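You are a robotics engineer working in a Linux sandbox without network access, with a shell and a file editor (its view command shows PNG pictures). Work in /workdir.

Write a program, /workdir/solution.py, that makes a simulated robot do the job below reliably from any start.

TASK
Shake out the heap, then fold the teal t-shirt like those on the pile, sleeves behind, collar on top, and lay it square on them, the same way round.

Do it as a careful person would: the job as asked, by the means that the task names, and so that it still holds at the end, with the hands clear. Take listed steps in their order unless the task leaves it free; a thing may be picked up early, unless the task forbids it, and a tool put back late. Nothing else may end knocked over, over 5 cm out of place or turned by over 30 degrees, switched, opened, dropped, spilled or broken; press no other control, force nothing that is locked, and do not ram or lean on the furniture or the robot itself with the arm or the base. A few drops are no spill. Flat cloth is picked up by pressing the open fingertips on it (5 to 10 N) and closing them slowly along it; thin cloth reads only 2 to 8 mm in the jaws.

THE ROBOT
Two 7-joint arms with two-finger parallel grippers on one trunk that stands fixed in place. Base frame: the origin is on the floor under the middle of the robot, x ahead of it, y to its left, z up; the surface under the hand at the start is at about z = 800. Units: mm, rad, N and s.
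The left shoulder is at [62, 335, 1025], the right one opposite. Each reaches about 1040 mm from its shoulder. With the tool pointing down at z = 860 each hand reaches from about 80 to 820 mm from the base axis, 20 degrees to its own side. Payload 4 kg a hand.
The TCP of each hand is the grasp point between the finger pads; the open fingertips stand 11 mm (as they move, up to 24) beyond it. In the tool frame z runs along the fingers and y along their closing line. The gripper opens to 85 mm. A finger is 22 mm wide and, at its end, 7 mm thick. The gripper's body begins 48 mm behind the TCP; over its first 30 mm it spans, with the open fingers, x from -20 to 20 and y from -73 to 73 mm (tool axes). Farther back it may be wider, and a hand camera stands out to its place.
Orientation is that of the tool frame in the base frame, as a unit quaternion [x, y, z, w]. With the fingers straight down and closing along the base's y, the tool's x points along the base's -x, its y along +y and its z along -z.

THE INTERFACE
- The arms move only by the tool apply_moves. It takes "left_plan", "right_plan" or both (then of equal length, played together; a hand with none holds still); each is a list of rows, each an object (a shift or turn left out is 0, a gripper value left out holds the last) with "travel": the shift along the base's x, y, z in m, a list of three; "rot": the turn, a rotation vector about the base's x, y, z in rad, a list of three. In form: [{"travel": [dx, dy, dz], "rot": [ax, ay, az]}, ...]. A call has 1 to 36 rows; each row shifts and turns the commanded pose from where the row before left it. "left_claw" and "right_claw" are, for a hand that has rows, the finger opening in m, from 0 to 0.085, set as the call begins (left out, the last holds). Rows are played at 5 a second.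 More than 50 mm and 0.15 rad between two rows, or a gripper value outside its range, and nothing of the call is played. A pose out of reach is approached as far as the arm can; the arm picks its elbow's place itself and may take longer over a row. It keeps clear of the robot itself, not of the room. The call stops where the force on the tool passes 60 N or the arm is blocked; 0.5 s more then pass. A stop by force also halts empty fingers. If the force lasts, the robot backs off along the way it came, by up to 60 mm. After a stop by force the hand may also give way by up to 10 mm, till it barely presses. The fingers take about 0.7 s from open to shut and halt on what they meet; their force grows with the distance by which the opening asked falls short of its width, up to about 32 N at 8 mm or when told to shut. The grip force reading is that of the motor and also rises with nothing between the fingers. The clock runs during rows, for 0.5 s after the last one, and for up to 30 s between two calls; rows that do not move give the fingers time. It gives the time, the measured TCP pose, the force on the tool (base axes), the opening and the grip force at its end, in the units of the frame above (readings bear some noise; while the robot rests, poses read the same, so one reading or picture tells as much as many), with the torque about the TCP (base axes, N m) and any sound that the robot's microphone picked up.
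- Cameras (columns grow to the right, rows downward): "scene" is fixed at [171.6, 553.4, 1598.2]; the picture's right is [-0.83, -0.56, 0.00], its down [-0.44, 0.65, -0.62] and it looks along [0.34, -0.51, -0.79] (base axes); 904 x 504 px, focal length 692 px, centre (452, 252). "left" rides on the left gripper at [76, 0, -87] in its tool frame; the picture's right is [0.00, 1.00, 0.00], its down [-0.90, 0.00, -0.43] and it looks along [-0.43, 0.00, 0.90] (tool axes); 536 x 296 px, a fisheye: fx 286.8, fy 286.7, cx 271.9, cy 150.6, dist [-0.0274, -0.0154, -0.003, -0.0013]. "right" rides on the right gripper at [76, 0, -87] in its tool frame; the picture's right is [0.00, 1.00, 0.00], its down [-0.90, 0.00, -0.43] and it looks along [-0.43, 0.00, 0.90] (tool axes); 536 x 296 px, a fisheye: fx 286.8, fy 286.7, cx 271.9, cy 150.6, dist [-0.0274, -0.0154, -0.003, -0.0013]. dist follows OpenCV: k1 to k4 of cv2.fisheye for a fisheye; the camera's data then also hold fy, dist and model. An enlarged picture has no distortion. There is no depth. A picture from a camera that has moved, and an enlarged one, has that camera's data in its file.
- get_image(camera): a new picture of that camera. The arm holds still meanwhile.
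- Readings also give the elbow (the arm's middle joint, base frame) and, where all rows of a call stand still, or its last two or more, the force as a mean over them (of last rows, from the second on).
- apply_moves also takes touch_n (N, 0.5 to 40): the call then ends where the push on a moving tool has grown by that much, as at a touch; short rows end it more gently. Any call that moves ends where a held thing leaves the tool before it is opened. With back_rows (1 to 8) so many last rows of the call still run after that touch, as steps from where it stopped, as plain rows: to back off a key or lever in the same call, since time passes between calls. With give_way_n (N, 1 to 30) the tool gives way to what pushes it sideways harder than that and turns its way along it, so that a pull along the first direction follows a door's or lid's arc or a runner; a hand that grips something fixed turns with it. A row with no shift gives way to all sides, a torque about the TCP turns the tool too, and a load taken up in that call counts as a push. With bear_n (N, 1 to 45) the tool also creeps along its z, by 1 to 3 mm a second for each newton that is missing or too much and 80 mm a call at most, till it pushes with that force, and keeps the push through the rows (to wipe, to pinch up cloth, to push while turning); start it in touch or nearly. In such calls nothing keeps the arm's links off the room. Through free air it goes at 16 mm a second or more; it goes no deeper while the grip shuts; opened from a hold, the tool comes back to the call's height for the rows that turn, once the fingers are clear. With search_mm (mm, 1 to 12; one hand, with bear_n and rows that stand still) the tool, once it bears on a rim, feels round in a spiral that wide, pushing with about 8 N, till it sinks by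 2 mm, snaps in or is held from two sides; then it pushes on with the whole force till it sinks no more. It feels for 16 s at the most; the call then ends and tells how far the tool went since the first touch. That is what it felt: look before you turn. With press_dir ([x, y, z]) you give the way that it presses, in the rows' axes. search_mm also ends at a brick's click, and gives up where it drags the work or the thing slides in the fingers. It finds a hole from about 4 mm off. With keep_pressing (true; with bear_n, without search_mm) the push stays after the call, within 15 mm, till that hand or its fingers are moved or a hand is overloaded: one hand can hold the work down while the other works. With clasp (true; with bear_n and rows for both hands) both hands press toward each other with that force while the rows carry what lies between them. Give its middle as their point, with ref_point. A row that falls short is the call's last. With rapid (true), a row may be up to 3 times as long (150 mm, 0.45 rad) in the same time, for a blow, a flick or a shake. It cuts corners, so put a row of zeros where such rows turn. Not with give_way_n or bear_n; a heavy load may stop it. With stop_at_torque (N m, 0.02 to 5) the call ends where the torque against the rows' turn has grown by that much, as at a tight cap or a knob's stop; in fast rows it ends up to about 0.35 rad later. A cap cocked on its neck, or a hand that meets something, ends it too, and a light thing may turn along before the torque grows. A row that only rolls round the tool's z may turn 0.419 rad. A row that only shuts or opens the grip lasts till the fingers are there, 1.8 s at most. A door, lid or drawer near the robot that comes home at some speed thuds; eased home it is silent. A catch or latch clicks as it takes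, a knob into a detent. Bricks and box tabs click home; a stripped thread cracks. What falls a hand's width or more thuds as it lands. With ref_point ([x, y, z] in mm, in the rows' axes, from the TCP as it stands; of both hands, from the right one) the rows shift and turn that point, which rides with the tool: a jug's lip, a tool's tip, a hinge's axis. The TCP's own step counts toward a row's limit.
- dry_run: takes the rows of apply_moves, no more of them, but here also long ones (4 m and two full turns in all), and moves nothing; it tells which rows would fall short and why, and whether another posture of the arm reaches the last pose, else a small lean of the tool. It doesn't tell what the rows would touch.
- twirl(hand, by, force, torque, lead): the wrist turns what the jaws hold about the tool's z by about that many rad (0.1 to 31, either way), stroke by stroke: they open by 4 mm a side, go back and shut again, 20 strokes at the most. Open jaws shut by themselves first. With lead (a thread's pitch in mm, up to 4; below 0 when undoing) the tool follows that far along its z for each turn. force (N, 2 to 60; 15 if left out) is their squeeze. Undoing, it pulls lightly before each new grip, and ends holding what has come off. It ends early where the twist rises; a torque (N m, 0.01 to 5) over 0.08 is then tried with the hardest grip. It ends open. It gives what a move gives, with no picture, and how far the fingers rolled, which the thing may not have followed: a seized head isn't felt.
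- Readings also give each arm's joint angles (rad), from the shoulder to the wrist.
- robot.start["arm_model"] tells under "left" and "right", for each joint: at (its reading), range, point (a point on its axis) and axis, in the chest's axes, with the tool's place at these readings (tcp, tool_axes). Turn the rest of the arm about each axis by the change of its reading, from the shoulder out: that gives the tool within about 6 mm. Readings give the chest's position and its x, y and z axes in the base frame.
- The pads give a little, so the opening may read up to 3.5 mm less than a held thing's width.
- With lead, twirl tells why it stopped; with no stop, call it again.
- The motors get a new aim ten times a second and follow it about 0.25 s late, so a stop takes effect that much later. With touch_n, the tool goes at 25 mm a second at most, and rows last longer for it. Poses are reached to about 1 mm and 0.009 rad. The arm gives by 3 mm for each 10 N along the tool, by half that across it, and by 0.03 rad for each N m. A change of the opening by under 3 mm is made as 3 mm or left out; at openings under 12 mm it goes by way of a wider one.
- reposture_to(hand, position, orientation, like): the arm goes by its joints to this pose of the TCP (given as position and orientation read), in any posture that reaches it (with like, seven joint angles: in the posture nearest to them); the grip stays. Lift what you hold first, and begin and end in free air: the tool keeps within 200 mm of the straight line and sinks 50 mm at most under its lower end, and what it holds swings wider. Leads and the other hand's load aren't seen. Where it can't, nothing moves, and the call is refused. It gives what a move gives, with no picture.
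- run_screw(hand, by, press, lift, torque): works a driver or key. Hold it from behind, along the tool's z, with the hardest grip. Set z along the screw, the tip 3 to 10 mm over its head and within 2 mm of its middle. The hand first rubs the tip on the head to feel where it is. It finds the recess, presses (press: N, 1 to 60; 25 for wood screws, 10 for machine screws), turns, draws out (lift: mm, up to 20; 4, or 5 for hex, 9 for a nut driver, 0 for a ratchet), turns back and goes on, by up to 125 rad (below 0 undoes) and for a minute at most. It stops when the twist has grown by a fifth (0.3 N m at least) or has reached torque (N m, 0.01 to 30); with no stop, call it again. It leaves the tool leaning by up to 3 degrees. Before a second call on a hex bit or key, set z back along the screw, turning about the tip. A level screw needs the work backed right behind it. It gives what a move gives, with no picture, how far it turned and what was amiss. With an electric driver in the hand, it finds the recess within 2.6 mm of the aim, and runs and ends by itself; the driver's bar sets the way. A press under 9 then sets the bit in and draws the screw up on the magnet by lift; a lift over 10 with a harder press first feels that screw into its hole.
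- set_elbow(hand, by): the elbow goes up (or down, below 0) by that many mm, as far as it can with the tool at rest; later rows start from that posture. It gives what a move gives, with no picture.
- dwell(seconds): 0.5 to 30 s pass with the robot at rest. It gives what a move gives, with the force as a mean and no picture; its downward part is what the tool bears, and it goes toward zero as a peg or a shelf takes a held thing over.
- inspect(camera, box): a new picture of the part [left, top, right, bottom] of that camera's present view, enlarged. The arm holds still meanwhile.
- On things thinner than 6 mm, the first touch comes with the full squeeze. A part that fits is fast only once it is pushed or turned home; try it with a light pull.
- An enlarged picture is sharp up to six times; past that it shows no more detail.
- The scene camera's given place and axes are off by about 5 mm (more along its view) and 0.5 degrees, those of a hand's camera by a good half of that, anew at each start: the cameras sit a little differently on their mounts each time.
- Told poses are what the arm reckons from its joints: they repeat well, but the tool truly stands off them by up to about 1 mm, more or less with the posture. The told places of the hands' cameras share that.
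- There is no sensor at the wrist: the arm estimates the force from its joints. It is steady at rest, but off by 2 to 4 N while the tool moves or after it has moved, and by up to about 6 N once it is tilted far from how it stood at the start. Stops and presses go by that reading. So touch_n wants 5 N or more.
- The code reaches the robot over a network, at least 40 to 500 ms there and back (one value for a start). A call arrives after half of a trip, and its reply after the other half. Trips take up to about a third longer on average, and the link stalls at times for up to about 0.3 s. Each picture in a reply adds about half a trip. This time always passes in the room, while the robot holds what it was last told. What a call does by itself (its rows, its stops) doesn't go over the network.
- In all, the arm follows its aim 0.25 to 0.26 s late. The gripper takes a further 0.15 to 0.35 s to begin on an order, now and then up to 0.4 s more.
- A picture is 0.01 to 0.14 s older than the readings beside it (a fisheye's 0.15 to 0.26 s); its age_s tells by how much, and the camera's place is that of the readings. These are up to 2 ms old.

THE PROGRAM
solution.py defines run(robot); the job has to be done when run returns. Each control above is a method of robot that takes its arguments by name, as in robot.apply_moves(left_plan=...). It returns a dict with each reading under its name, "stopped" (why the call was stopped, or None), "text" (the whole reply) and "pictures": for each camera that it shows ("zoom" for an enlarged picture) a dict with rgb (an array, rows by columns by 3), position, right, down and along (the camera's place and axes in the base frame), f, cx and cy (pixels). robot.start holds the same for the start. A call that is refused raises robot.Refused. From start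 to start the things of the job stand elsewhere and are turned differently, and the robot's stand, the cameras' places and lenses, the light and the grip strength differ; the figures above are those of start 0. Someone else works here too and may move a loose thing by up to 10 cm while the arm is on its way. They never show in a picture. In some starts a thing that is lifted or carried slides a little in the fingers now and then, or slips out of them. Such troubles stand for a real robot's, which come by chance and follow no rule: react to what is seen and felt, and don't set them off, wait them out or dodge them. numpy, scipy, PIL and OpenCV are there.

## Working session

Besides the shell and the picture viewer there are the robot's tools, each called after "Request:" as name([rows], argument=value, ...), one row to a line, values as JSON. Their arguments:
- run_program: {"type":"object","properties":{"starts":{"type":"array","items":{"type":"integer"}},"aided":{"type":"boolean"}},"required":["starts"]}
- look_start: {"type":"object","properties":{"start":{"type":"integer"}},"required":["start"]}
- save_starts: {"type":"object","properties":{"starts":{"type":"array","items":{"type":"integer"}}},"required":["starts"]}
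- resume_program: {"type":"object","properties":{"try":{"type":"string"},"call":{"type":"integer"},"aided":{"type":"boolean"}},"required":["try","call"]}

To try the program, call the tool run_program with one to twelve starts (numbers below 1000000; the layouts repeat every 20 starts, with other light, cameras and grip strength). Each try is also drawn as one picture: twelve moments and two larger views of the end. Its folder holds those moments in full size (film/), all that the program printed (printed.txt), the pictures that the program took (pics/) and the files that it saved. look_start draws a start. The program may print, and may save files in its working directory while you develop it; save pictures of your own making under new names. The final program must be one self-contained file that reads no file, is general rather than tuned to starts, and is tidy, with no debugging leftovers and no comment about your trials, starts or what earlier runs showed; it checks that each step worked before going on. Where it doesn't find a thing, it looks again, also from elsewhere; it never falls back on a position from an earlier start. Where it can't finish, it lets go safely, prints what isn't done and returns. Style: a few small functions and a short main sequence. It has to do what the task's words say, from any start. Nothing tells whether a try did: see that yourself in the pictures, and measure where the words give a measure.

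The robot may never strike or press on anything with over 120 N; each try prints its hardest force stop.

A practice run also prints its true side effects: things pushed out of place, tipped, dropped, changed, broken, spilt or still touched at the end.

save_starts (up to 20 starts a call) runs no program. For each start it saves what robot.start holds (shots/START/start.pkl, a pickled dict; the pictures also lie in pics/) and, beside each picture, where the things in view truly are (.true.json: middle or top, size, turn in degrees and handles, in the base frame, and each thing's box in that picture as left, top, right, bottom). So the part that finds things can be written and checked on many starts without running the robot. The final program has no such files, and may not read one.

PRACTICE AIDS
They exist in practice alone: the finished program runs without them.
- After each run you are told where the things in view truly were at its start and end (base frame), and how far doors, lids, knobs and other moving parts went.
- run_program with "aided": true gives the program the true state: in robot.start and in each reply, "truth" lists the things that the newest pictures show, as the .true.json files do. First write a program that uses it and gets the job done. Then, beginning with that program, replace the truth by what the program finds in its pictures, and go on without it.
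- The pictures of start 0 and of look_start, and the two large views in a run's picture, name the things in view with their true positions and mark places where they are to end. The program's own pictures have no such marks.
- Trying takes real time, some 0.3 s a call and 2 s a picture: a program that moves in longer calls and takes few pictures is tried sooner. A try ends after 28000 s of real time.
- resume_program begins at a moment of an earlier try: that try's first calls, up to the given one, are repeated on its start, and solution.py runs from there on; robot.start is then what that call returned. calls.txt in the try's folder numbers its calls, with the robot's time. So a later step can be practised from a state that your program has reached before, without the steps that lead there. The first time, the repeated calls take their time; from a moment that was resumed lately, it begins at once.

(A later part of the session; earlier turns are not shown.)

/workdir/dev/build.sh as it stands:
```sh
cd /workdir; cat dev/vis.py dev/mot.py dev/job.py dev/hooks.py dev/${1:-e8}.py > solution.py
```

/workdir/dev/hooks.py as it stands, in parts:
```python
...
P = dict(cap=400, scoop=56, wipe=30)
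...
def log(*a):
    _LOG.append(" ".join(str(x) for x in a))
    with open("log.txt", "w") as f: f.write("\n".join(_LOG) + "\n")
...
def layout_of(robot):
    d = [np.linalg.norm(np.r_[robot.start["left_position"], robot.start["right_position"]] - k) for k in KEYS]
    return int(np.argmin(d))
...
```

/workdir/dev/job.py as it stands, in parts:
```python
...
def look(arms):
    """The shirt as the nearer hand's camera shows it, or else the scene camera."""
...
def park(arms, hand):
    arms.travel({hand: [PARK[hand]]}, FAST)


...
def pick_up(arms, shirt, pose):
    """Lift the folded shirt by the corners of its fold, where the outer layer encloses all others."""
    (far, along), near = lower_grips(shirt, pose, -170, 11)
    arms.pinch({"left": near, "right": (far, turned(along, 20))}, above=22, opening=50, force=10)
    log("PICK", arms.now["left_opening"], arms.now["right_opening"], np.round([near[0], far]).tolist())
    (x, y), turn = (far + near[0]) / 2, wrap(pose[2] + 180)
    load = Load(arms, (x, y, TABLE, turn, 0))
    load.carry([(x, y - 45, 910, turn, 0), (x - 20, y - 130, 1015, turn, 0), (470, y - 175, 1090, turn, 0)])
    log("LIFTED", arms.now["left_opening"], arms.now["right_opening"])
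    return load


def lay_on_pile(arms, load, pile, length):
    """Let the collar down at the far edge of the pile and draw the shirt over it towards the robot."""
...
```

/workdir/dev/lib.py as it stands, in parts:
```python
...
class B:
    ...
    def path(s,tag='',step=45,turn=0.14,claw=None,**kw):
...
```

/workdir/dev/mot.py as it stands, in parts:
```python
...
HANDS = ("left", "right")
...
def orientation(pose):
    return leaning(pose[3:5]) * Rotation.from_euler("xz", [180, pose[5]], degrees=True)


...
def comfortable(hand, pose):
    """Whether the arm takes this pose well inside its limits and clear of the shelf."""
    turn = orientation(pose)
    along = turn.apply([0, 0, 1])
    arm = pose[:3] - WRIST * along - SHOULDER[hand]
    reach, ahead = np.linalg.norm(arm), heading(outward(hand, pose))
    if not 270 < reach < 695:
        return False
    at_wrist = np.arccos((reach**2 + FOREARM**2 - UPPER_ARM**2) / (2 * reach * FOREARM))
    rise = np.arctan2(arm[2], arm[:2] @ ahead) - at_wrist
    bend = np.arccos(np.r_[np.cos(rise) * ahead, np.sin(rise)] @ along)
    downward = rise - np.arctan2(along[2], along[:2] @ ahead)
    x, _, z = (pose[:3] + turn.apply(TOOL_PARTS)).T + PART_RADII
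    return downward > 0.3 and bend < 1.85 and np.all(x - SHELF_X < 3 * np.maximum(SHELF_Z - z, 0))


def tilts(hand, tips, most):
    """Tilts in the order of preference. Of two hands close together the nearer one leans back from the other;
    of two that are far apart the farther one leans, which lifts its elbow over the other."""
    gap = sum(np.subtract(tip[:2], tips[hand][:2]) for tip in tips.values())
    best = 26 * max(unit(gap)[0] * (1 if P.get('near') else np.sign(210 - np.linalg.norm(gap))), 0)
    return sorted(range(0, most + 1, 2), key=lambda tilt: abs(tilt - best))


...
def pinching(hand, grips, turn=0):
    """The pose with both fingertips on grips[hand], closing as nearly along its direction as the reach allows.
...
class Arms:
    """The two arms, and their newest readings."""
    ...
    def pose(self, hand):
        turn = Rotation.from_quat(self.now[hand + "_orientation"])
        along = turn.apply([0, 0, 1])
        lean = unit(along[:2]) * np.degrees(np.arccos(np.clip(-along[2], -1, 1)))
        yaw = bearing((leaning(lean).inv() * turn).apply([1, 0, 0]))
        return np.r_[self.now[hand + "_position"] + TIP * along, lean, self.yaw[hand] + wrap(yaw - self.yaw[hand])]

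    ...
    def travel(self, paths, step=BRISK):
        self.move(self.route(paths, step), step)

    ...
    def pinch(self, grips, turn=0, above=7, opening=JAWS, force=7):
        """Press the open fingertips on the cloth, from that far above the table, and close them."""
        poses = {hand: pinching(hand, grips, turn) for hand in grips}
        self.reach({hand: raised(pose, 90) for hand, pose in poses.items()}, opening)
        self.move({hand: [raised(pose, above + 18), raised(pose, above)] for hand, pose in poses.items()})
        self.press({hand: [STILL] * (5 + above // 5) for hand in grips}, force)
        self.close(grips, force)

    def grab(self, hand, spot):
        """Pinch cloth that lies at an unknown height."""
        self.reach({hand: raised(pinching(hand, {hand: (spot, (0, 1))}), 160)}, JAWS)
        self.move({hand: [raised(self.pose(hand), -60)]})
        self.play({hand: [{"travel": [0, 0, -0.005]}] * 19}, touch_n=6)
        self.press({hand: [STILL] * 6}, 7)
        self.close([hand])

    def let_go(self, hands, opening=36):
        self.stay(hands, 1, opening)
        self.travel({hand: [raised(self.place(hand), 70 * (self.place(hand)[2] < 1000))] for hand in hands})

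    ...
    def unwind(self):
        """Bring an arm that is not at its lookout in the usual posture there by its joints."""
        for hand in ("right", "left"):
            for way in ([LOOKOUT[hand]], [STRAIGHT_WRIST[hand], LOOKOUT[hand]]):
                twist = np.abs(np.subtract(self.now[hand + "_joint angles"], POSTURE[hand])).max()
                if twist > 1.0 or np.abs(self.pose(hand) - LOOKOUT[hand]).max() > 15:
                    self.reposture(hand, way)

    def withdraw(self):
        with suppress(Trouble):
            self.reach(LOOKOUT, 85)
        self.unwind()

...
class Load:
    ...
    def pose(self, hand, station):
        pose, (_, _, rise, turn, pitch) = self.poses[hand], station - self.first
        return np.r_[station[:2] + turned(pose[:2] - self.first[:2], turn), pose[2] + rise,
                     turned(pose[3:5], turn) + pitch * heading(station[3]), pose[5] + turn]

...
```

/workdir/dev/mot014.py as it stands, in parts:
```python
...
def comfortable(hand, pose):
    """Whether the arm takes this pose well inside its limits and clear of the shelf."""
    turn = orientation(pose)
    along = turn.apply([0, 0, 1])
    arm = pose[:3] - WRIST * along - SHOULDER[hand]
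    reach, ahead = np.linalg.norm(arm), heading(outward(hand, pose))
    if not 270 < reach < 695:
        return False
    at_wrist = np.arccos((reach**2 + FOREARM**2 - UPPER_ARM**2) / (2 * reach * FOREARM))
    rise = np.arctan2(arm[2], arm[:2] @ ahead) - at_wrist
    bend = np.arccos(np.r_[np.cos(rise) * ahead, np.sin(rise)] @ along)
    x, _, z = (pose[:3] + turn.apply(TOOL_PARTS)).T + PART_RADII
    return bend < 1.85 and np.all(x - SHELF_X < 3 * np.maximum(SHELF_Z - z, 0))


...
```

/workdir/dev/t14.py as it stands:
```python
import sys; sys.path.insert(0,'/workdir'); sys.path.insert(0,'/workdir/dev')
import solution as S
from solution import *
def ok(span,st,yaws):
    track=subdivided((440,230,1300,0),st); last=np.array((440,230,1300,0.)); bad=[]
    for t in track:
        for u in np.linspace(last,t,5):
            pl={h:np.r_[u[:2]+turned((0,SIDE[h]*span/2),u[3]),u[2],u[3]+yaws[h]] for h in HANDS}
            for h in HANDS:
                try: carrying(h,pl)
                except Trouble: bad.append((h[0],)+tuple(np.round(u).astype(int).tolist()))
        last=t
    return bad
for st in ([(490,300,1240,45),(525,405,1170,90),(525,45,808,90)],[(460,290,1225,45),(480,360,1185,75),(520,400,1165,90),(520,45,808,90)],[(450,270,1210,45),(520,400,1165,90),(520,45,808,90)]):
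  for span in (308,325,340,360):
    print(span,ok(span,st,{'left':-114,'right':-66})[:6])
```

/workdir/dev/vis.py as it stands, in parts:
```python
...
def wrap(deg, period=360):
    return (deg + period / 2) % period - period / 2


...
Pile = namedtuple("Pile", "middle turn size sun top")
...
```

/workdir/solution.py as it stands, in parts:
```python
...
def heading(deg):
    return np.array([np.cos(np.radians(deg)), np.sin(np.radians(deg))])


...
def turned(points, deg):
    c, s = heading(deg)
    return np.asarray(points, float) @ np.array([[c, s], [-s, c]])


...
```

```bash
cd /workdir && for s in 1 3 4 5 6 7 8 19; do echo == $s; grep -A1 'lay_on_pile' runs/014_start$s/log.txt | grep -v '^--\|^ *File\|^ *lay' | cut -c1-170 | tail -8 | sed 's/t=.*apply_m//' | paste - - | cut -c1-230; done
```

```text
== 1
#119  carry_pair<lay_on_pile L[349, -100, 864, 2, -2, -88] f[1, 2, 4] o6.7 R[365, -246, 863, 0, 1, -68] f[1, 0, 0] o6.0  	      q [0.4, 0.9, -1.0, 1.5, 0.8, 1.2, -0.1] [0.2, 0.3, -0.0, 2.2, 0.0, 0.7, -1.4]
#120  lay_on_pile<fold_and_stack L[349, -100, 862, 1, -2, -88] f[-1, 1, 0] o31.9 R[365, -247, 863, 0, 0, -68] f[1, -1, 1] o31.9  	      q [0.4, 0.9, -1.0, 1.5, 0.8, 1.2, -0.1] [0.2, 0.3, -0.0, 2.2, 0.0, 0.7, -1.4]
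#121  let_go<lay_on_pile L[349, -100, 862, 1, -2, -88] f[-1, 1, 0] o31.9 R[365, -246, 863, 0, 0, -68] f[1, -1, 1] o31.9  	      q [0.4, 0.9, -1.0, 1.5, 0.8, 1.2, -0.1] [0.2, 0.3, -0.0, 2.2, 0.0, 0.7, -1.4]
#122  let_go<lay_on_pile L[349, -100, 932, 1, -2, -88] f[0, 3, 0] o31.9 R[365, -247, 933, 0, 0, -68] f[1, -2, -2] o31.9  	      q [0.4, 0.8, -1.1, 1.4, 0.7, 1.3, -0.0] [0.2, 0.1, -0.0, 2.0, 0.0, 1.0, -1.4]
== 3
#133  lay_on_pile<fold_and_stack L[367, -130, 863, 1, -1, -91] f[0, -1, 0] o32.0 R[360, -293, 859, 0, 0, -72] f[0, 1, 0] o32.0  	      q [1.5, 0.9, 1.1, 1.4, 2.4, -1.3, -2.0] [0.1, 0.2, -0.0, 2.2, 0.0, 0.7, -1.4]
#134  lay_on_pile<fold_and_stack L[341, -128, 859, 0, 0, -92] f[1, -1, 0] o32.0 R[335, -292, 858, 0, 0, -72] f[0, 0, 1] o32.0  	      q [1.6, 0.9, 1.1, 1.4, 2.4, -1.3, -2.0] [0.1, 0.2, -0.0, 2.3, 0.0, 0.7, -1.4]
#135  let_go<lay_on_pile L[341, -127, 859, 0, 0, -92] f[1, -1, 0] o32.0 R[335, -292, 858, 0, 0, -72] f[0, 0, 1] o32.0  	      q [1.6, 0.9, 1.1, 1.4, 2.4, -1.3, -2.0] [0.1, 0.2, -0.0, 2.3, 0.0, 0.7, -1.4]
#136  let_go<lay_on_pile L[340, -128, 928, 0, 0, -92] f[0, -1, 0] o32.0 R[335, -293, 928, 0, 0, -72] f[0, 0, -1] o32.0  	      q [1.6, 0.8, 1.1, 1.3, 2.4, -1.4, -2.0] [0.1, 0.1, -0.0, 2.1, 0.0, 0.9, -1.4]
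== 4
#172  carry_pair<lay_on_pile L[374, -221, 859, 1, 0, -100] f[0, 1, 2] o2.3 R[359, -374, 860, 2, 0, -80] f[2, -2, 7] o4.9  	      q [1.4, 1.0, 1.0, 1.0, 2.3, -1.4, -2.0] [-0.1, 0.2, 0.1, 2.2, -0.0, 0.6, -1.2]
#173  lay_on_pile<fold_and_stack L[373, -220, 857, 0, 0, -100] f[0, 3, 2] o32.3 R[360, -374, 861, 3, 0, -80] f[0, -2, 2] o31.5  	      q [1.4, 1.0, 1.0, 1.0, 2.3, -1.4, -2.0] [-0.1, 0.2, 0.1, 2.2, -0.0, 0.6, -1.2]
#174  let_go<lay_on_pile L[373, -220, 857, 0, 0, -100] f[0, 3, 2] o32.3 R[360, -374, 861, 3, 0, -80] f[0, -2, 1] o31.5  	      q [1.4, 1.0, 1.0, 1.0, 2.3, -1.4, -2.0] [-0.1, 0.2, 0.1, 2.2, -0.0, 0.6, -1.2]
#175  let_go<lay_on_pile L[372, -221, 927, 0, 0, -100] f[0, 2, -2] o32.3 R[358, -374, 928, 1, -1, -80] f[1, -3, -1] o31.5  	      q [1.4, 1.0, 1.0, 0.8, 2.4, -1.6, -2.1] [-0.0, 0.1, 0.1, 2.1, -0.0, 0.9, -1.2]
== 5
#106  carry_pair<lay_on_pile L[350, -142, 867, 1, -1, -95] f[-1, 2, 5] o6.7 R[347, -290, 866, 0, 1, -75] f[2, -5, -1] o5.5  	      q [0.6, 0.8, -0.8, 1.3, 0.6, 1.2, 0.2] [0.1, 0.2, -0.0, 2.2, -0.0, 0.7, -1.4]
#107  lay_on_pile<fold_and_stack L[351, -142, 868, 1, -2, -95] f[0, 2, -1] o31.8 R[347, -289, 866, 0, 1, -75] f[1, -4, 0] o32.6  	      q [0.6, 0.8, -0.8, 1.4, 0.6, 1.2, 0.2] [0.1, 0.2, -0.0, 2.2, -0.0, 0.7, -1.4]
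#108  let_go<lay_on_pile L[351, -142, 868, 1, -2, -95] f[0, 2, -2] o31.8 R[347, -289, 866, 0, 1, -75] f[1, -4, 0] o32.6  	      q [0.6, 0.8, -0.8, 1.4, 0.6, 1.2, 0.2] [0.1, 0.2, -0.0, 2.2, -0.0, 0.7, -1.4]
#109  let_go<lay_on_pile L[352, -141, 937, -1, 0, -96] f[-1, 9, -1] o31.8 R[347, -291, 935, 0, 1, -76] f[0, -8, -4] o32.6  	      q [0.6, 0.8, -0.8, 1.2, 0.5, 1.4, 0.3] [0.1, 0.1, 0.0, 2.1, -0.0, 1.0, -1.4]
== 6
#146  lay_on_pile<fold_and_stack L[367, -222, 867, 1, -1, -87] f[1, 0, 2] o31.5 R[364, -379, 864, 0, 0, -67] f[-1, -1, 1] o32.3  	      q [1.5, 1.0, 1.1, 1.0, 2.3, -1.5, -2.3] [-0.2, 0.2, -0.0, 2.2, 0.0, 0.7, -1.0]
#147  lay_on_pile<fold_and_stack L[342, -220, 864, 0, 0, -87] f[1, 1, 1] o31.5 R[339, -378, 863, 0, 0, -67] f[1, 0, -1] o32.3  	      q [1.5, 1.0, 1.1, 1.1, 2.3, -1.5, -2.3] [-0.2, 0.2, -0.0, 2.2, 0.0, 0.7, -1.0]
#148  let_go<lay_on_pile L[342, -220, 864, 0, 0, -87] f[1, 1, 1] o31.5 R[339, -378, 863, 0, 0, -67] f[1, 0, -1] o32.3  	      q [1.5, 1.0, 1.1, 1.1, 2.3, -1.5, -2.3] [-0.2, 0.2, -0.0, 2.2, 0.0, 0.7, -1.0]
#149  let_go<lay_on_pile L[342, -220, 933, 0, 0, -87] f[0, 0, 1] o31.5 R[339, -379, 933, 0, 0, -67] f[0, 0, -1] o32.3  	      q [1.5, 1.0, 1.1, 0.9, 2.3, -1.6, -2.3] [-0.2, 0.1, -0.0, 2.1, 0.0, 1.0, -1.0]
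== 7
#133  lay_on_pile<fold_and_stack L[356, -140, 866, 0, -2, -93] f[1, -1, 0] o32.3 R[356, -289, 865, 0, 1, -73] f[-1, -2, 0] o31.5  	      q [0.6, 0.9, -0.9, 1.3, 0.7, 1.2, 0.1] [0.1, 0.2, -0.0, 2.2, -0.0, 0.7, -1.4]
#134  lay_on_pile<fold_and_stack L[332, -141, 866, 0, -1, -93] f[1, 2, 1] o32.3 R[331, -290, 866, 0, 1, -73] f[1, -3, -2] o31.9  	      q [0.6, 0.9, -0.9, 1.4, 0.7, 1.2, 0.1] [0.1, 0.2, -0.0, 2.3, -0.0, 0.7, -1.4]
#135  let_go<lay_on_pile L[331, -141, 866, 0, -1, -93] f[1, 2, 1] o32.3 R[331, -289, 865, 0, 1, -73] f[1, -4, -1] o31.9  	      q [0.6, 0.9, -0.9, 1.4, 0.7, 1.2, 0.1] [0.1, 0.2, -0.0, 2.3, -0.0, 0.7, -1.4]
#136  let_go<lay_on_pile L[332, -139, 935, 0, 0, -93] f[1, 4, -2] o32.3 R[331, -291, 936, 0, 1, -73] f[-2, -6, 0] o31.5  	      q [0.6, 0.8, -0.9, 1.2, 0.6, 1.4, 0.2] [0.1, 0.0, -0.0, 2.1, -0.0, 1.0, -1.4]
== 8
#132  carry_pair<lay_on_pile L[366, -180, 866, 1, -2, -96] f[-1, 5, 3] o5.6 R[367, -327, 865, 0, 0, -75] f[3, -6, -3] o4.0  	      q [0.6, 1.0, -0.9, 1.2, 0.8, 1.3, 0.2] [0.0, 0.2, 0.0, 2.2, -0.0, 0.7, -1.3]
#133  lay_on_pile<fold_and_stack L[366, -180, 866, 1, -1, -96] f[-2, 6, 2] o32.4 R[366, -328, 864, 0, 0, -75] f[3, -7, -3] o32.0  	      q [0.6, 1.0, -0.9, 1.2, 0.8, 1.3, 0.2] [0.0, 0.2, 0.0, 2.2, -0.0, 0.7, -1.3]
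#134  let_go<lay_on_pile L[366, -180, 866, 1, -1, -96] f[-2, 6, 2] o32.4 R[366, -328, 864, 0, 0, -75] f[3, -7, -3] o32.0  	      q [0.6, 1.0, -0.9, 1.2, 0.8, 1.3, 0.2] [0.0, 0.2, 0.0, 2.2, -0.0, 0.7, -1.3]
#135  let_go<lay_on_pile L[366, -178, 934, 0, 0, -95] f[-1, 4, -1] o32.4 R[365, -328, 934, 0, 1, -75] f[1, -6, -2] o32.0  	      q [0.7, 0.9, -1.0, 1.0, 0.7, 1.5, 0.2] [0.0, 0.1, 0.0, 2.1, -0.0, 1.0, -1.3]
== 19
#120  lay_on_pile<fold_and_stack L[344, -122, 862, 0, 0, -93] f[1, -1, 1] o32.4 R[343, -288, 862, 0, 0, -73] f[0, 2, 1] o32.4  	      q [1.6, 0.9, 1.0, 1.5, 2.4, -1.3, -1.9] [0.1, 0.2, -0.0, 2.2, 0.0, 0.7, -1.4]
#121  lay_on_pile<fold_and_stack L[318, -122, 862, 0, 0, -93] f[1, -2, 0] o32.4 R[318, -288, 862, 0, 0, -73] f[2, 2, 3] o32.4  	      q [1.6, 0.8, 1.1, 1.5, 2.4, -1.2, -2.0] [0.1, 0.2, -0.0, 2.3, 0.0, 0.7, -1.4]
#122  let_go<lay_on_pile L[318, -122, 861, 0, 0, -93] f[2, -2, 1] o32.4 R[318, -288, 862, 0, 0, -73] f[2, 2, 3] o32.4  	      q [1.6, 0.8, 1.1, 1.5, 2.4, -1.2, -2.0] [0.1, 0.2, -0.0, 2.3, 0.0, 0.7, -1.4]
#123  let_go<lay_on_pile L[319, -122, 932, 0, 0, -93] f[-1, -2, 0] o32.4 R[318, -289, 932, 0, 0, -73] f[0, 2, 2] o32.4  	      q [1.6, 0.8, 1.1, 1.4, 2.5, -1.4, -2.0] [0.1, 0.0, -0.0, 2.2, 0.0, 1.0, -1.4]
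```

```bash
cd /workdir && python - <<'E'
s=open('dev/mot.py').read()
s=s.replace("    downward = rise - np.arctan2(along[2], along[:2] @ ahead)\n","")
s=s.replace("return downward > 0.3 and bend < 1.85 and","return 0.33 * (reach < 450) < bend < 1.85 and")
open('dev/mot.py','w').write(s)
E
sh dev/build.sh; python dev/t14.py | cut -c1-200; python - <<'E'
import sys; sys.path.insert(0,'/workdir')
from solution import *
for c,turn in (((526,205),-93),((500,200),-95),((540,190),-88),((510,215),-97)):
  for a,b in ((0,20),(15,25),(20,30),(25,25)):
    pair=[(np.array(c)+turned((0,s*72),turn),heading(turn+t)) for s,t in ((-1,a),(1,b))]
    g=dict(zip(HANDS,pair)); p=[pinching(h,g) for h in g]; w=[q[:3]-333*orientation(q).apply([0,0,1]) for q in p]
    print(c,a,b,[np.round(q).tolist() for q in p],np.round(w[1]-w[0]))
E
```

```text
308 []
325 []
340 []
360 []
308 []
325 []
340 []
360 []
308 []
325 []
340 []
360 []
(526, 205) 0 20 [[465.0, 208.0, 802.0, 12.0, -1.0, -3.0], [608.0, 204.0, 803.0, 15.0, 5.0, 17.0]] [125. -34.  -5.]
(526, 205) 15 25 [[463.0, 211.0, 806.0, 31.0, 7.0, 12.0], [608.0, 205.0, 803.0, 15.0, 6.0, 22.0]] [232.  -3.  35.]
(526, 205) 20 30 [[463.0, 211.0, 806.0, 31.0, 9.0, 17.0], [607.0, 206.0, 803.0, 14.0, 7.0, 27.0]] [231.   4.  35.]
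(526, 205) 25 25 [[463.0, 212.0, 806.0, 30.0, 12.0, 22.0], [608.0, 205.0, 803.0, 15.0, 6.0, 22.0]] [223.  25.  35.]
(500, 200) 0 20 [[439.0, 205.0, 802.0, 10.0, -1.0, -5.0], [582.0, 197.0, 802.0, 12.0, 3.0, 15.0]] [134. -32.  -2.]
(500, 200) 15 25 [[439.0, 208.0, 802.0, 12.0, 2.0, 10.0], [582.0, 197.0, 802.0, 11.0, 4.0, 20.0]] [146. -22.   0.]
(500, 200) 20 30 [[437.0, 209.0, 806.0, 29.0, 8.0, 15.0], [581.0, 198.0, 802.0, 11.0, 5.0, 25.0]] [242.   3.  34.]
(500, 200) 25 25 [[437.0, 210.0, 806.0, 28.0, 10.0, 20.0], [582.0, 197.0, 802.0, 11.0, 4.0, 20.0]] [236.  21.  34.]
(540, 190) 0 20 [[477.0, 188.0, 806.0, 34.0, 1.0, 2.0], [622.0, 196.0, 803.0, 15.0, 6.0, 22.0]] [246. -19.  41.]
(540, 190) 15 25 [[477.0, 190.0, 806.0, 31.0, 9.0, 17.0], [621.0, 197.0, 803.0, 14.0, 7.0, 27.0]] [231.  17.  35.]
(540, 190) 20 30 [[477.0, 191.0, 806.0, 28.0, 11.0, 22.0], [621.0, 198.0, 803.0, 14.0, 8.0, 32.0]] [221.  21.  29.]
(540, 190) 25 25 [[477.0, 192.0, 805.0, 23.0, 12.0, 27.0], [621.0, 197.0, 803.0, 14.0, 7.0, 27.0]] [193.  30.  19.]
(510, 215) 0 20 [[449.0, 222.0, 802.0, 10.0, -1.0, -7.0], [592.0, 209.0, 803.0, 16.0, 4.0, 13.0]] [110. -42.  -7.]
(510, 215) 15 25 [[449.0, 225.0, 802.0, 12.0, 2.0, 8.0], [592.0, 209.0, 803.0, 15.0, 5.0, 18.0]] [124. -35.  -5.]
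(510, 215) 20 30 [[449.0, 226.0, 802.0, 12.0, 3.0, 13.0], [591.0, 210.0, 803.0, 13.0, 5.0, 23.0]] [136. -32.  -2.]
(510, 215) 25 25 [[447.0, 227.0, 806.0, 30.0, 10.0, 18.0], [592.0, 209.0, 803.0, 15.0, 5.0, 18.0]] [225.   9.  35.]
```

```bash
cd /workdir && python - <<'E'
s=open('dev/mot.py').read()
s=s.replace("return 0.33 * (reach < 450) < bend < 1.85 and","return bend < 1.85 and")
s=s.replace("best = 26 * max(","best = (P.get('lean', 26) if np.linalg.norm(gap) < 210 else 26) * max(")
open('dev/mot.py','w').write(s)
s=open('dev/job.py').read()
s=s.replace("""    (far, along), near = lower_grips(shirt, pose, -170, 11)
    arms.pinch({"left": near, "right": (far, turned(along, 20))}, above=22, opening=50, force=10)
    log("PICK", arms.now["left_opening"], arms.now["right_opening"], np.round([near[0], far]).tolist())
    (x, y), turn = (far + near[0]) / 2, wrap(pose[2] + 180)""","""    (far, along), (near, _) = lower_grips(shirt, pose, -170, 11)
    arms.pinch({"left": (near, turned(along, P["lt"])), "right": (far, turned(along, P["rt"]))}, above=22, opening=50, force=10)
    log("PICK", arms.now["left_opening"], arms.now["right_opening"], np.round([near, far]).tolist())
    (x, y), turn = (far + near) / 2, wrap(pose[2] + 180)""")
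open('dev/job.py','w').write(s)
E
cat > dev/e9.py <<'E'

def run(robot):
    global lower_grips
    k = layout_of(robot)
    lt, lean, rt = [(0,12,20),(0,18,20),(0,26,20),(20,14,30),(20,20,30),(20,26,30),(30,20,30),(30,26,30),(-20,14,30),(-20,20,30),(10,16,35),(35,22,35)][k]
    P.update(cap=900, wipe=20, drag=45, lt=lt, rt=rt, lean=lean); log("@", P)
    arms = Arms(robot); arms.unwind()
    shirt = look(arms); park(arms, "right"); arms.grab("left", shirt.core)
    arms.travel({"left": [(490, 200, 1000, 0), (700, 430, 1050, 0), (760, 450, 860, 0)]}, 90); arms.let_go(["left"]); arms.withdraw()
    arms.check_hold = lambda hands: None
    globals()["debug_view"] = lambda arms: None
    for (c, turn), (pm, pt) in zip((((526, 205), -93), ((497, 200), -96), ((540, 190), -88)), (((481, -321), 8), ((442, -166), -8), ((460, -310), -8))):
        lower_grips = lambda *a: [(np.array(c) + turned((0, s * 74), turn), heading(turn)) for s in (1, -1)]
        try: lay_on_pile(arms, pick_up(arms, None, (0, 0, turn)), Pile(np.array(pm, float), pt, None, None, 848), 212)
        except Trouble as why: log("@ TROUBLE", why)
        arms.withdraw()
E
sh dev/build.sh e9
```

```text
(no output)
```

Request:
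run_program(starts=[0,1,2,3,4,5,6,7,8,9,10,11], aided=true)

```text
start 0: the program ran to its end; ended at 95 s after 37 calls; force stops 0; side effects: none; picture: runs/015_start0/film.png
truly, at the start (base frame, mm): teal t-shirt middle [490.0, 159.0, 832.0], its own corners (two of the hem, then the upper outer ends) [[411.0, 155.0, 801.0], [483.0, 163.0, 801.0], [539.0, 61.0, 801.0], [435.0, 236.0, 801.0]], the middle of its top edge [574.0, 137.0, 805.0], 21% lying open; folded red t-shirt middle [442.0, -258.0, 837.0], turned -91.0 degrees; folded blue t-shirt middle [443.0, -264.0, 816.0], turned -92.0 degrees; shirt board middle [442.0, -261.0, 803.0], turned -92.0 degrees
truly, at the end (base frame, mm): teal t-shirt middle [724.0, 458.0, 829.0], its own corners (two of the hem, then the upper outer ends) [[681.0, 416.0, 802.0], [709.0, 462.0, 826.0], [834.0, 425.0, 801.0], [584.0, 408.0, 801.0]], the middle of its top edge [770.0, 477.0, 801.0], 19% lying open; folded red t-shirt middle [442.0, -258.0, 837.0], turned -91.0 degrees; folded blue t-shirt middle [443.0, -264.0, 816.0], turned -92.0 degrees; shirt board middle [442.0, -261.0, 803.0], turned -92.0 degrees

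start 1: the program ran to its end; ended at 121 s after 42 calls; force stops 0; side effects: none; picture: runs/015_start1/film.png
truly, at the start (base frame, mm): teal t-shirt middle [484.0, 141.0, 832.0], its own corners (two of the hem, then the upper outer ends) [[563.0, 146.0, 801.0], [491.0, 137.0, 801.0], [435.0, 239.0, 801.0], [539.0, 64.0, 801.0]], the middle of its top edge [400.0, 163.0, 805.0], 20% lying open; folded red t-shirt middle [455.0, -168.0, 837.0], turned -83.0 degrees; folded blue t-shirt middle [459.0, -168.0, 816.0], turned -84.0 degrees; shirt board middle [455.0, -171.0, 803.0], turned -83.0 degrees
truly, at the end (base frame, mm): teal t-shirt middle [751.0, 453.0, 831.0], its own corners (two of the hem, then the upper outer ends) [[784.0, 482.0, 807.0], [749.0, 436.0, 811.0], [683.0, 499.0, 801.0], [804.0, 459.0, 801.0]], the middle of its top edge [662.0, 431.0, 802.0], 16% lying open; folded red t-shirt middle [455.0, -168.0, 837.0], turned -83.0 degrees; folded blue t-shirt middle [459.0, -168.0, 816.0], turned -84.0 degrees; shirt board middle [455.0, -171.0, 803.0], turned -83.0 degrees

start 2: the program ran to its end; ended at 101 s after 36 calls; force stops 0; side effects: none; picture: runs/015_start2/film.png
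truly, at the start (base frame, mm): teal t-shirt middle [490.0, 159.0, 832.0], its own corners (two of the hem, then the upper outer ends) [[411.0, 155.0, 801.0], [483.0, 163.0, 801.0], [539.0, 61.0, 801.0], [435.0, 236.0, 801.0]], the middle of its top edge [574.0, 137.0, 805.0], 21% lying open; folded red t-shirt middle [468.0, -242.0, 837.0], turned -93.0 degrees; folded blue t-shirt middle [469.0, -249.0, 816.0], turned -94.0 degrees; shirt board middle [468.0, -245.0, 803.0], turned -94.0 degrees
truly, at the end (base frame, mm): teal t-shirt middle [751.0, 447.0, 831.0], its own corners (two of the hem, then the upper outer ends) [[735.0, 390.0, 802.0], [741.0, 437.0, 822.0], [799.0, 429.0, 801.0], [629.0, 430.0, 801.0]], the middle of its top edge [817.0, 483.0, 802.0], 18% lying open; folded red t-shirt middle [468.0, -242.0, 837.0], turned -93.0 degrees; folded blue t-shirt middle [469.0, -249.0, 816.0], turned -94.0 degrees; shirt board middle [468.0, -245.0, 803.0], turned -94.0 degrees

start 3: the program ran to its end; ended at 85 s after 30 calls; force stops 0; side effects: none; picture: runs/015_start3/film.png
truly, at the start (base frame, mm): teal t-shirt middle [484.0, 141.0, 832.0], its own corners (two of the hem, then the upper outer ends) [[563.0, 145.0, 801.0], [491.0, 137.0, 801.0], [435.0, 239.0, 801.0], [539.0, 64.0, 801.0]], the middle of its top edge [400.0, 163.0, 805.0], 20% lying open; folded red t-shirt middle [458.0, -216.0, 837.0], turned -93.0 degrees; folded blue t-shirt middle [459.0, -223.0, 816.0], turned -94.0 degrees; shirt board middle [458.0, -218.0, 803.0], turned -93.0 degrees
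truly, at the end (base frame, mm): teal t-shirt middle [748.0, 444.0, 831.0], its own corners (two of the hem, then the upper outer ends) [[765.0, 482.0, 808.0], [729.0, 479.0, 802.0], [641.0, 413.0, 801.0], [793.0, 476.0, 801.0]], the middle of its top edge [717.0, 436.0, 804.0], 17% lying open; folded red t-shirt middle [458.0, -216.0, 837.0], turned -93.0 degrees; folded blue t-shirt middle [459.0, -223.0, 816.0], turned -94.0 degrees; shirt board middle [458.0, -218.0, 803.0], turned -93.0 degrees

start 4: the program ran to its end; ended at 119 s after 44 calls; force stops 0; side effects: none; picture: runs/015_start4/film.png
truly, at the start (base frame, mm): teal t-shirt middle [490.0, 159.0, 832.0], its own corners (two of the hem, then the upper outer ends) [[411.0, 155.0, 801.0], [483.0, 163.0, 801.0], [539.0, 61.0, 801.0], [435.0, 236.0, 801.0]], the middle of its top edge [574.0, 137.0, 805.0], 21% lying open; folded red t-shirt middle [461.0, -307.0, 837.0], turned -96.0 degrees; folded blue t-shirt middle [462.0, -317.0, 816.0], turned -97.0 degrees; shirt board middle [461.0, -310.0, 803.0], turned -97.0 degrees
truly, at the end (base frame, mm): teal t-shirt middle [731.0, 457.0, 828.0], its own corners (two of the hem, then the upper outer ends) [[695.0, 423.0, 802.0], [713.0, 464.0, 833.0], [851.0, 424.0, 801.0], [583.0, 411.0, 803.0]], the middle of its top edge [764.0, 506.0, 802.0], 20% lying open; folded red t-shirt middle [461.0, -307.0, 837.0], turned -96.0 degrees; folded blue t-shirt middle [462.0, -317.0, 816.0], turned -97.0 degrees; shirt board middle [461.0, -310.0, 803.0], turned -97.0 degrees

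start 5: the program ran to its end; ended at 103 s after 36 calls; force stops 0; side effects: none; picture: runs/015_start5/film.png
truly, at the start (base frame, mm): teal t-shirt middle [484.0, 141.0, 832.0], its own corners (two of the hem, then the upper outer ends) [[563.0, 146.0, 801.0], [491.0, 137.0, 801.0], [435.0, 239.0, 801.0], [539.0, 64.0, 801.0]], the middle of its top edge [400.0, 163.0, 805.0], 20% lying open; folded red t-shirt middle [450.0, -218.0, 837.0], turned -92.0 degrees; folded blue t-shirt middle [451.0, -225.0, 816.0], turned -93.0 degrees; shirt board middle [450.0, -221.0, 803.0], turned -93.0 degrees
truly, at the end (base frame, mm): teal t-shirt middle [753.0, 448.0, 833.0], its own corners (two of the hem, then the upper outer ends) [[772.0, 484.0, 805.0], [768.0, 442.0, 822.0], [676.0, 481.0, 801.0], [808.0, 468.0, 801.0]], the middle of its top edge [678.0, 424.0, 803.0], 15% lying open; folded red t-shirt middle [450.0, -218.0, 837.0], turned -92.0 degrees; folded blue t-shirt middle [451.0, -225.0, 816.0], turned -93.0 degrees; shirt board middle [450.0, -221.0, 803.0], turned -93.0 degrees

start 6: the program ran to its end; ended at 105 s after 36 calls; force stops 0; side effects: none; picture: runs/015_start6/film.png
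truly, at the start (base frame, mm): teal t-shirt middle [490.0, 159.0, 832.0], its own corners (two of the hem, then the upper outer ends) [[411.0, 155.0, 801.0], [483.0, 163.0, 801.0], [539.0, 61.0, 801.0], [435.0, 236.0, 801.0]], the middle of its top edge [574.0, 137.0, 805.0], 21% lying open; folded red t-shirt middle [465.0, -302.0, 837.0], turned -92.0 degrees; folded blue t-shirt middle [466.0, -309.0, 816.0], turned -93.0 degrees; shirt board middle [465.0, -305.0, 803.0], turned -93.0 degrees
truly, at the end (base frame, mm): teal t-shirt middle [724.0, 451.0, 831.0], its own corners (two of the hem, then the upper outer ends) [[663.0, 411.0, 802.0], [714.0, 452.0, 812.0], [789.0, 400.0, 801.0], [614.0, 431.0, 801.0]], the middle of its top edge [788.0, 448.0, 803.0], 17% lying open; folded red t-shirt middle [465.0, -302.0, 837.0], turned -92.0 degrees; folded blue t-shirt middle [466.0, -309.0, 816.0], turned -93.0 degrees; shirt board middle [465.0, -305.0, 803.0], turned -93.0 degrees

start 7: the program ran to its end; ended at 126 s after 42 calls; force stops 0; side effects: none; picture: runs/015_start7/film.png
truly, at the start (base frame, mm): teal t-shirt middle [490.0, 159.0, 832.0], its own corners (two of the hem, then the upper outer ends) [[411.0, 155.0, 801.0], [483.0, 163.0, 801.0], [539.0, 61.0, 801.0], [435.0, 236.0, 801.0]], the middle of its top edge [574.0, 137.0, 805.0], 21% lying open; folded red t-shirt middle [456.0, -209.0, 837.0], turned -90.0 degrees; folded blue t-shirt middle [458.0, -215.0, 816.0], turned -92.0 degrees; shirt board middle [456.0, -212.0, 803.0], turned -91.0 degrees
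truly, at the end (base frame, mm): teal t-shirt middle [744.0, 458.0, 834.0], its own corners (two of the hem, then the upper outer ends) [[736.0, 405.0, 801.0], [744.0, 443.0, 822.0], [821.0, 517.0, 801.0], [620.0, 416.0, 801.0]], the middle of its top edge [731.0, 502.0, 802.0], 18% lying open; folded red t-shirt middle [456.0, -209.0, 837.0], turned -90.0 degrees; folded blue t-shirt middle [458.0, -215.0, 816.0], turned -92.0 degrees; shirt board middle [456.0, -212.0, 803.0], turned -91.0 degrees

start 8: the program ran to its end; ended at 91 s after 31 calls; force stops 0; side effects: none; picture: runs/015_start8/film.png
truly, at the start (base frame, mm): teal t-shirt middle [490.0, 159.0, 832.0], its own corners (two of the hem, then the upper outer ends) [[411.0, 155.0, 801.0], [483.0, 163.0, 801.0], [539.0, 61.0, 801.0], [435.0, 236.0, 801.0]], the middle of its top edge [574.0, 137.0, 805.0], 21% lying open; folded red t-shirt middle [471.0, -251.0, 837.0], turned -90.0 degrees; folded blue t-shirt middle [473.0, -257.0, 816.0], turned -92.0 degrees; shirt board middle [472.0, -254.0, 803.0], turned -91.0 degrees
truly, at the end (base frame, mm): teal t-shirt middle [725.0, 452.0, 831.0], its own corners (two of the hem, then the upper outer ends) [[670.0, 402.0, 802.0], [715.0, 451.0, 820.0], [793.0, 402.0, 801.0], [609.0, 433.0, 801.0]], the middle of its top edge [790.0, 433.0, 802.0], 18% lying open; folded red t-shirt middle [471.0, -251.0, 837.0], turned -90.0 degrees; folded blue t-shirt middle [473.0, -257.0, 816.0], turned -92.0 degrees; shirt board middle [472.0, -254.0, 803.0], turned -91.0 degrees

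start 9: the program ran to its end; ended at 111 s after 36 calls; force stops 0; side effects: none; picture: runs/015_start9/film.png
truly, at the start (base frame, mm): teal t-shirt middle [490.0, 159.0, 832.0], its own corners (two of the hem, then the upper outer ends) [[411.0, 155.0, 801.0], [483.0, 163.0, 801.0], [539.0, 61.0, 801.0], [435.0, 236.0, 801.0]], the middle of its top edge [574.0, 137.0, 805.0], 21% lying open; folded red t-shirt middle [475.0, -166.0, 837.0], turned -86.0 degrees; folded blue t-shirt middle [479.0, -169.0, 816.0], turned -88.0 degrees; shirt board middle [475.0, -169.0, 803.0], turned -87.0 degrees
truly, at the end (base frame, mm): teal t-shirt middle [730.0, 453.0, 829.0], its own corners (two of the hem, then the upper outer ends) [[701.0, 419.0, 802.0], [719.0, 448.0, 825.0], [838.0, 404.0, 801.0], [595.0, 391.0, 810.0]], the middle of its top edge [759.0, 499.0, 802.0], 20% lying open; folded red t-shirt middle [475.0, -166.0, 837.0], turned -86.0 degrees; folded blue t-shirt middle [479.0, -169.0, 816.0], turned -88.0 degrees; shirt board middle [475.0, -169.0, 803.0], turned -87.0 degrees

start 10: the program ran to its end; ended at 88 s after 30 calls; force stops 0; side effects: none; picture: runs/015_start10/film.png
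truly, at the start (base frame, mm): teal t-shirt middle [490.0, 159.0, 832.0], its own corners (two of the hem, then the upper outer ends) [[411.0, 155.0, 801.0], [483.0, 163.0, 801.0], [539.0, 61.0, 801.0], [435.0, 236.0, 801.0]], the middle of its top edge [574.0, 137.0, 805.0], 21% lying open; folded red t-shirt middle [450.0, -262.0, 837.0], turned -88.0 degrees; folded blue t-shirt middle [454.0, -265.0, 816.0], turned -89.0 degrees; shirt board middle [450.0, -264.0, 803.0], turned -88.0 degrees
truly, at the end (base frame, mm): teal t-shirt middle [727.0, 450.0, 831.0], its own corners (two of the hem, then the upper outer ends) [[668.0, 405.0, 805.0], [708.0, 439.0, 820.0], [783.0, 408.0, 801.0], [600.0, 421.0, 801.0]], the middle of its top edge [790.0, 455.0, 803.0], 18% lying open; folded red t-shirt middle [450.0, -262.0, 837.0], turned -88.0 degrees; folded blue t-shirt middle [454.0, -265.0, 816.0], turned -89.0 degrees; shirt board middle [450.0, -264.0, 803.0], turned -88.0 degrees

start 11: the program ran to its end; ended at 93 s after 37 calls; force stops 0; side effects: none; picture: runs/015_start11/film.png
truly, at the start (base frame, mm): teal t-shirt middle [484.0, 141.0, 832.0], its own corners (two of the hem, then the upper outer ends) [[563.0, 146.0, 801.0], [491.0, 137.0, 801.0], [435.0, 239.0, 801.0], [539.0, 64.0, 801.0]], the middle of its top edge [400.0, 163.0, 805.0], 20% lying open; folded red t-shirt middle [455.0, -318.0, 837.0], turned -81.0 degrees; folded blue t-shirt middle [459.0, -316.0, 816.0], turned -82.0 degrees; shirt board middle [456.0, -320.0, 803.0], turned -82.0 degrees
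truly, at the end (base frame, mm): teal t-shirt middle [737.0, 441.0, 832.0], its own corners (two of the hem, then the upper outer ends) [[759.0, 491.0, 806.0], [716.0, 472.0, 802.0], [646.0, 376.0, 801.0], [773.0, 476.0, 801.0]], the middle of its top edge [710.0, 432.0, 806.0], 17% lying open; folded red t-shirt middle [455.0, -318.0, 837.0], turned -81.0 degrees; folded blue t-shirt middle [459.0, -316.0, 816.0], turned -82.0 degrees; shirt board middle [456.0, -320.0, 803.0], turned -82.0 degrees
```

```bash
cd /workdir && python - <<'E'
import re,ast
for k in range(12):
    L=open(f'runs/015_start{k}/log.txt').read().split('\n')
    P=ast.literal_eval(L[0][2:]); out=[]; cur=[]
    for i,l in enumerate(L):
        if l.startswith('@ TROUBLE'): cur.append('T:'+l[14:20]+'/'+L[i-2].split()[0])
        if l.startswith('REFUSED'): cur.append('REF')
        if l.startswith('#') and ('pick_up' in l or 'lay_on' in l or 'close<pinch' in l):
            f=[ast.literal_eval(x) for x in re.findall(r'f(\[.*?\])',l)]; q=[ast.literal_eval(x) for x in re.findall(r'(\[.*?\])',L[i+1])]
            d=max(abs(f[0][0]-f[1][0]),abs(f[0][1]-f[1][1]))
            if 'close<' in l: cur.append(f'|| pick q3,5,6={q[0][2]},{q[0][4]},{q[0][5]}')
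            elif 'pick_up' in l and 'pinch' not in l: cur.append(f'lift {q[0][2]},{q[0][4]},{q[0][5]}')
            if d>5: cur.append(f'F{d}@{l.split()[0]}')
    print(k,P['lt'],P['lean'],P['rt'],' '.join(cur))
E
```

```text
0 0 12 20 F8@#17 F9@#18 || pick q3,5,6=-0.1,0.3,0.3 lift -0.3,0.2,1.3 F7@#20 F8@#29 || pick q3,5,6=-0.1,0.3,0.3 T:ped in/#30 F7@#33 F12@#34 || pick q3,5,6=-0.1,0.3,0.4 F7@#35 lift -0.1,0.3,0.6 T:ped in/#36
1 0 18 20 || pick q3,5,6=0.1,0.5,0.2 lift -0.2,0.3,1.3 || pick q3,5,6=0.2,0.2,0.1 T:ped in/#30 || pick q3,5,6=0.2,0.3,0.2 lift 0.1,0.3,1.3
2 0 26 20 || pick q3,5,6=0.5,0.6,-0.1 T:ped in/#19 || pick q3,5,6=0.6,0.9,-0.2 T:ped in/#24 || pick q3,5,6=-0.5,1.7,0.5 lift -1.0,0.7,1.4
3 20 14 30 || pick q3,5,6=0.1,0.3,0.4 T:ped in/#19 || pick q3,5,6=0.1,0.4,0.3 T:ped in/#24 || pick q3,5,6=0.1,0.3,0.4 T:ped in/#29
4 20 20 30 F9@#18 || pick q3,5,6=0.2,0.6,0.2 lift 0.1,0.4,0.5 T:ped in/#20 F8@#24 || pick q3,5,6=0.2,0.8,0.2 lift -0.2,0.4,1.4 F6@#35 || pick q3,5,6=0.4,0.2,0.3 F7@#36 lift 0.3,0.2,1.4 F6@#37 F6@#38
5 20 26 30 || pick q3,5,6=0.5,1.1,0.1 T:ped in/#19 || pick q3,5,6=-0.1,1.6,0.4 T:ped in/#24 || pick q3,5,6=-0.5,1.4,0.7 lift -0.8,0.7,1.5
6 30 20 30 || pick q3,5,6=0.2,0.6,0.4 T:ped in/#19 || pick q3,5,6=0.1,0.9,0.3 lift -0.3,0.4,1.4 || pick q3,5,6=0.3,0.4,0.4 T:ped in/#35
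7 30 26 30 || pick q3,5,6=0.3,1.0,0.3 lift -0.1,0.5,1.4 || pick q3,5,6=0.6,0.8,0.2 lift 0.2,0.4,1.4 || pick q3,5,6=0.6,0.4,0.3 T:ped in/#41
8 -20 14 30 || pick q3,5,6=-0.2,0.2,0.3 lift -0.2,0.1,0.5 T:ped in/#20 || pick q3,5,6=-0.1,0.1,0.2 T:ped in/#25 || pick q3,5,6=-0.1,0.1,0.3 T:ped in/#30
9 -20 20 30 || pick q3,5,6=-0.1,0.1,0.1 T:ped in/#19 || pick q3,5,6=-0.1,-0.1,0.0 F7@#24 lift -0.1,0.1,1.1 || pick q3,5,6=0.1,-0.2,0.1 T:ped in/#35
10 10 16 35 F6@#18 || pick q3,5,6=0.1,0.3,0.3 T:ped in/#19 || pick q3,5,6=0.1,0.4,0.2 T:ped in/#24 || pick q3,5,6=0.2,0.3,0.3 T:ped in/#29
11 35 22 35 || pick q3,5,6=0.2,0.7,0.4 lift -0.0,0.4,1.5 || pick q3,5,6=0.4,0.5,0.3 T:ped in/#30 || pick q3,5,6=0.2,0.6,0.5 lift 0.0,0.4,1.2 T:left h/#36
```

```bash
cd /workdir && grep -A1 '^#1[6-9] \|^#20 ' runs/015_start4/log.txt | cut -c1-420; grep -A1 '^#1[6-9] ' runs/015_start5/log.txt | cut -c1-420;  grep -A1 '^#3[3-6] ' runs/015_start11/log.txt | cut -c1-420
```

```text
#16 t=45.5 w=390 apply_m reach<pinch L[462, 212, 893, 19, 6, 17] f[-1, 1, 2] o50.2 R[608, 206, 892, 14, 7, 27] f[0, -2, 1] o50.5  
      q [0.5, 0.3, 0.1, 2.1, 0.4, 0.6, -1.1] [0.8, 1.1, -0.2, 0.6, 0.3, 1.3, -0.4]
#17 t=46.8 w=392 apply_m pinch<pick_up L[462, 212, 826, 19, 6, 17] f[2, 2, -1] o50.2 R[610, 205, 825, 14, 7, 27] f[1, -2, 1] o50.5  
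      q [0.6, 0.4, 0.2, 2.2, 0.5, 0.3, -1.2] [0.7, 1.1, -0.2, 0.7, 0.3, 1.1, -0.5]
#18 t=49.2 w=394 apply_m pinch<pick_up L[463, 212, 801, 19, 6, 17] f[2, 4, 11] o50.9 R[610, 206, 801, 15, 7, 27] f[-4, -5, 9] o50.5  
      q [0.7, 0.5, 0.3, 2.2, 0.6, 0.2, -1.3] [0.7, 1.1, -0.2, 0.7, 0.3, 1.0, -0.5]
#19 t=54.8 w=402 apply_m close<pinch L[462, 211, 804, 19, 6, 17] f[0, 3, 8] o0.0 R[612, 206, 804, 15, 8, 27] f[0, -2, 10] o0.0  
      q [0.7, 0.5, 0.2, 2.2, 0.6, 0.2, -1.3] [0.7, 1.1, -0.2, 0.8, 0.3, 1.0, -0.5]
--
#20 t=55.8 w=404 apply_m pick_up L[462, 181, 875, 19, 6, 17] f[0, 2, 0] o0.0 R[609, 176, 870, 15, 8, 27] f[0, -3, 0] o0.0 stopped in row 3 (left hand): the held thing left the tool; the commanded pose is now the measured one stopped in row 3 (left hand): the held thing left the tool; the commanded pose is now the measured one
      q [0.6, 0.3, 0.1, 2.1, 0.4, 0.5, -1.2] [0.7, 1.0, -0.2, 0.8, 0.3, 1.1, -0.4]
#16 t=47.0 w=427 apply_m reach<pinch L[461, 211, 896, 25, 7, 17] f[-1, 0, 0] o50.0 R[609, 206, 893, 14, 7, 27] f[-1, 1, 0] o50.3  
      q [0.6, 0.2, 0.0, 2.2, 0.7, 0.5, -1.4] [0.8, 1.1, -0.2, 0.6, 0.3, 1.3, -0.4]
#17 t=48.2 w=430 apply_m pinch<pick_up L[462, 212, 826, 25, 8, 17] f[0, 0, 2] o50.0 R[609, 206, 825, 14, 7, 27] f[0, 0, 1] o50.0  
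      q [0.8, 0.4, 0.3, 2.3, 1.0, 0.2, -1.8] [0.7, 1.1, -0.2, 0.7, 0.3, 1.1, -0.5]
#18 t=50.6 w=433 apply_m pinch<pick_up L[461, 212, 803, 25, 8, 17] f[0, 0, 5] o50.0 R[609, 206, 800, 14, 7, 27] f[-3, -2, 8] o50.7  
      q [0.9, 0.5, 0.5, 2.3, 1.1, 0.1, -1.9] [0.7, 1.1, -0.2, 0.7, 0.3, 1.0, -0.5]
#19 t=52.2 w=436 apply_m close<pinch L[461, 212, 806, 25, 8, 17] f[1, 2, 3] o0.0 R[611, 207, 803, 15, 8, 27] f[-2, 0, 2] o0.0 stopped in row 1 (right hand): the held thing left the tool; the commanded pose is now the measured one stopped in row 1 (right hand): the held thing left the tool; the commanded pose is now the measured one
      q [0.9, 0.5, 0.5, 2.3, 1.1, 0.1, -1.9] [0.7, 1.1, -0.2, 0.7, 0.3, 1.0, -0.5]
#33 t=82.4 w=374 apply_m pinch<pick_up L[474, 194, 825, 18, 13, 37] f[0, -1, 2] o50.0 R[622, 199, 824, 13, 9, 37] f[0, 1, 1] o50.4  
      q [0.7, 0.5, 0.1, 2.1, 0.6, 0.5, -1.7] [0.8, 1.1, -0.0, 0.7, 0.1, 1.1, -0.2]
#34 t=84.8 w=377 apply_m pinch<pick_up L[473, 193, 808, 18, 13, 37] f[0, 0, 3] o50.0 R[622, 199, 801, 13, 10, 37] f[-3, -1, 7] o50.8  
      q [0.7, 0.5, 0.2, 2.1, 0.6, 0.5, -1.8] [0.8, 1.1, -0.0, 0.7, 0.1, 1.0, -0.2]
#35 t=86.8 w=380 apply_m close<pinch L[474, 194, 805, 18, 13, 37] f[1, -1, 6] o0.0 R[623, 201, 804, 13, 10, 37] f[-2, 0, 10] o0.0  
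      q [0.7, 0.5, 0.2, 2.1, 0.6, 0.5, -1.8] [0.8, 1.1, -0.0, 0.7, 0.1, 1.0, -0.2]
--
#36 t=89.5 w=385 apply_m pick_up L[455, 72, 1008, 18, 13, 37] f[-1, 0, 1] o0.0 R[602, 70, 1009, 13, 10, 37] f[0, 1, 0] o0.0  
      q [0.9, 0.4, 0.0, 1.6, 0.4, 1.2, -1.6] [0.6, 0.7, -0.1, 0.9, 0.1, 1.2, -0.0]
```

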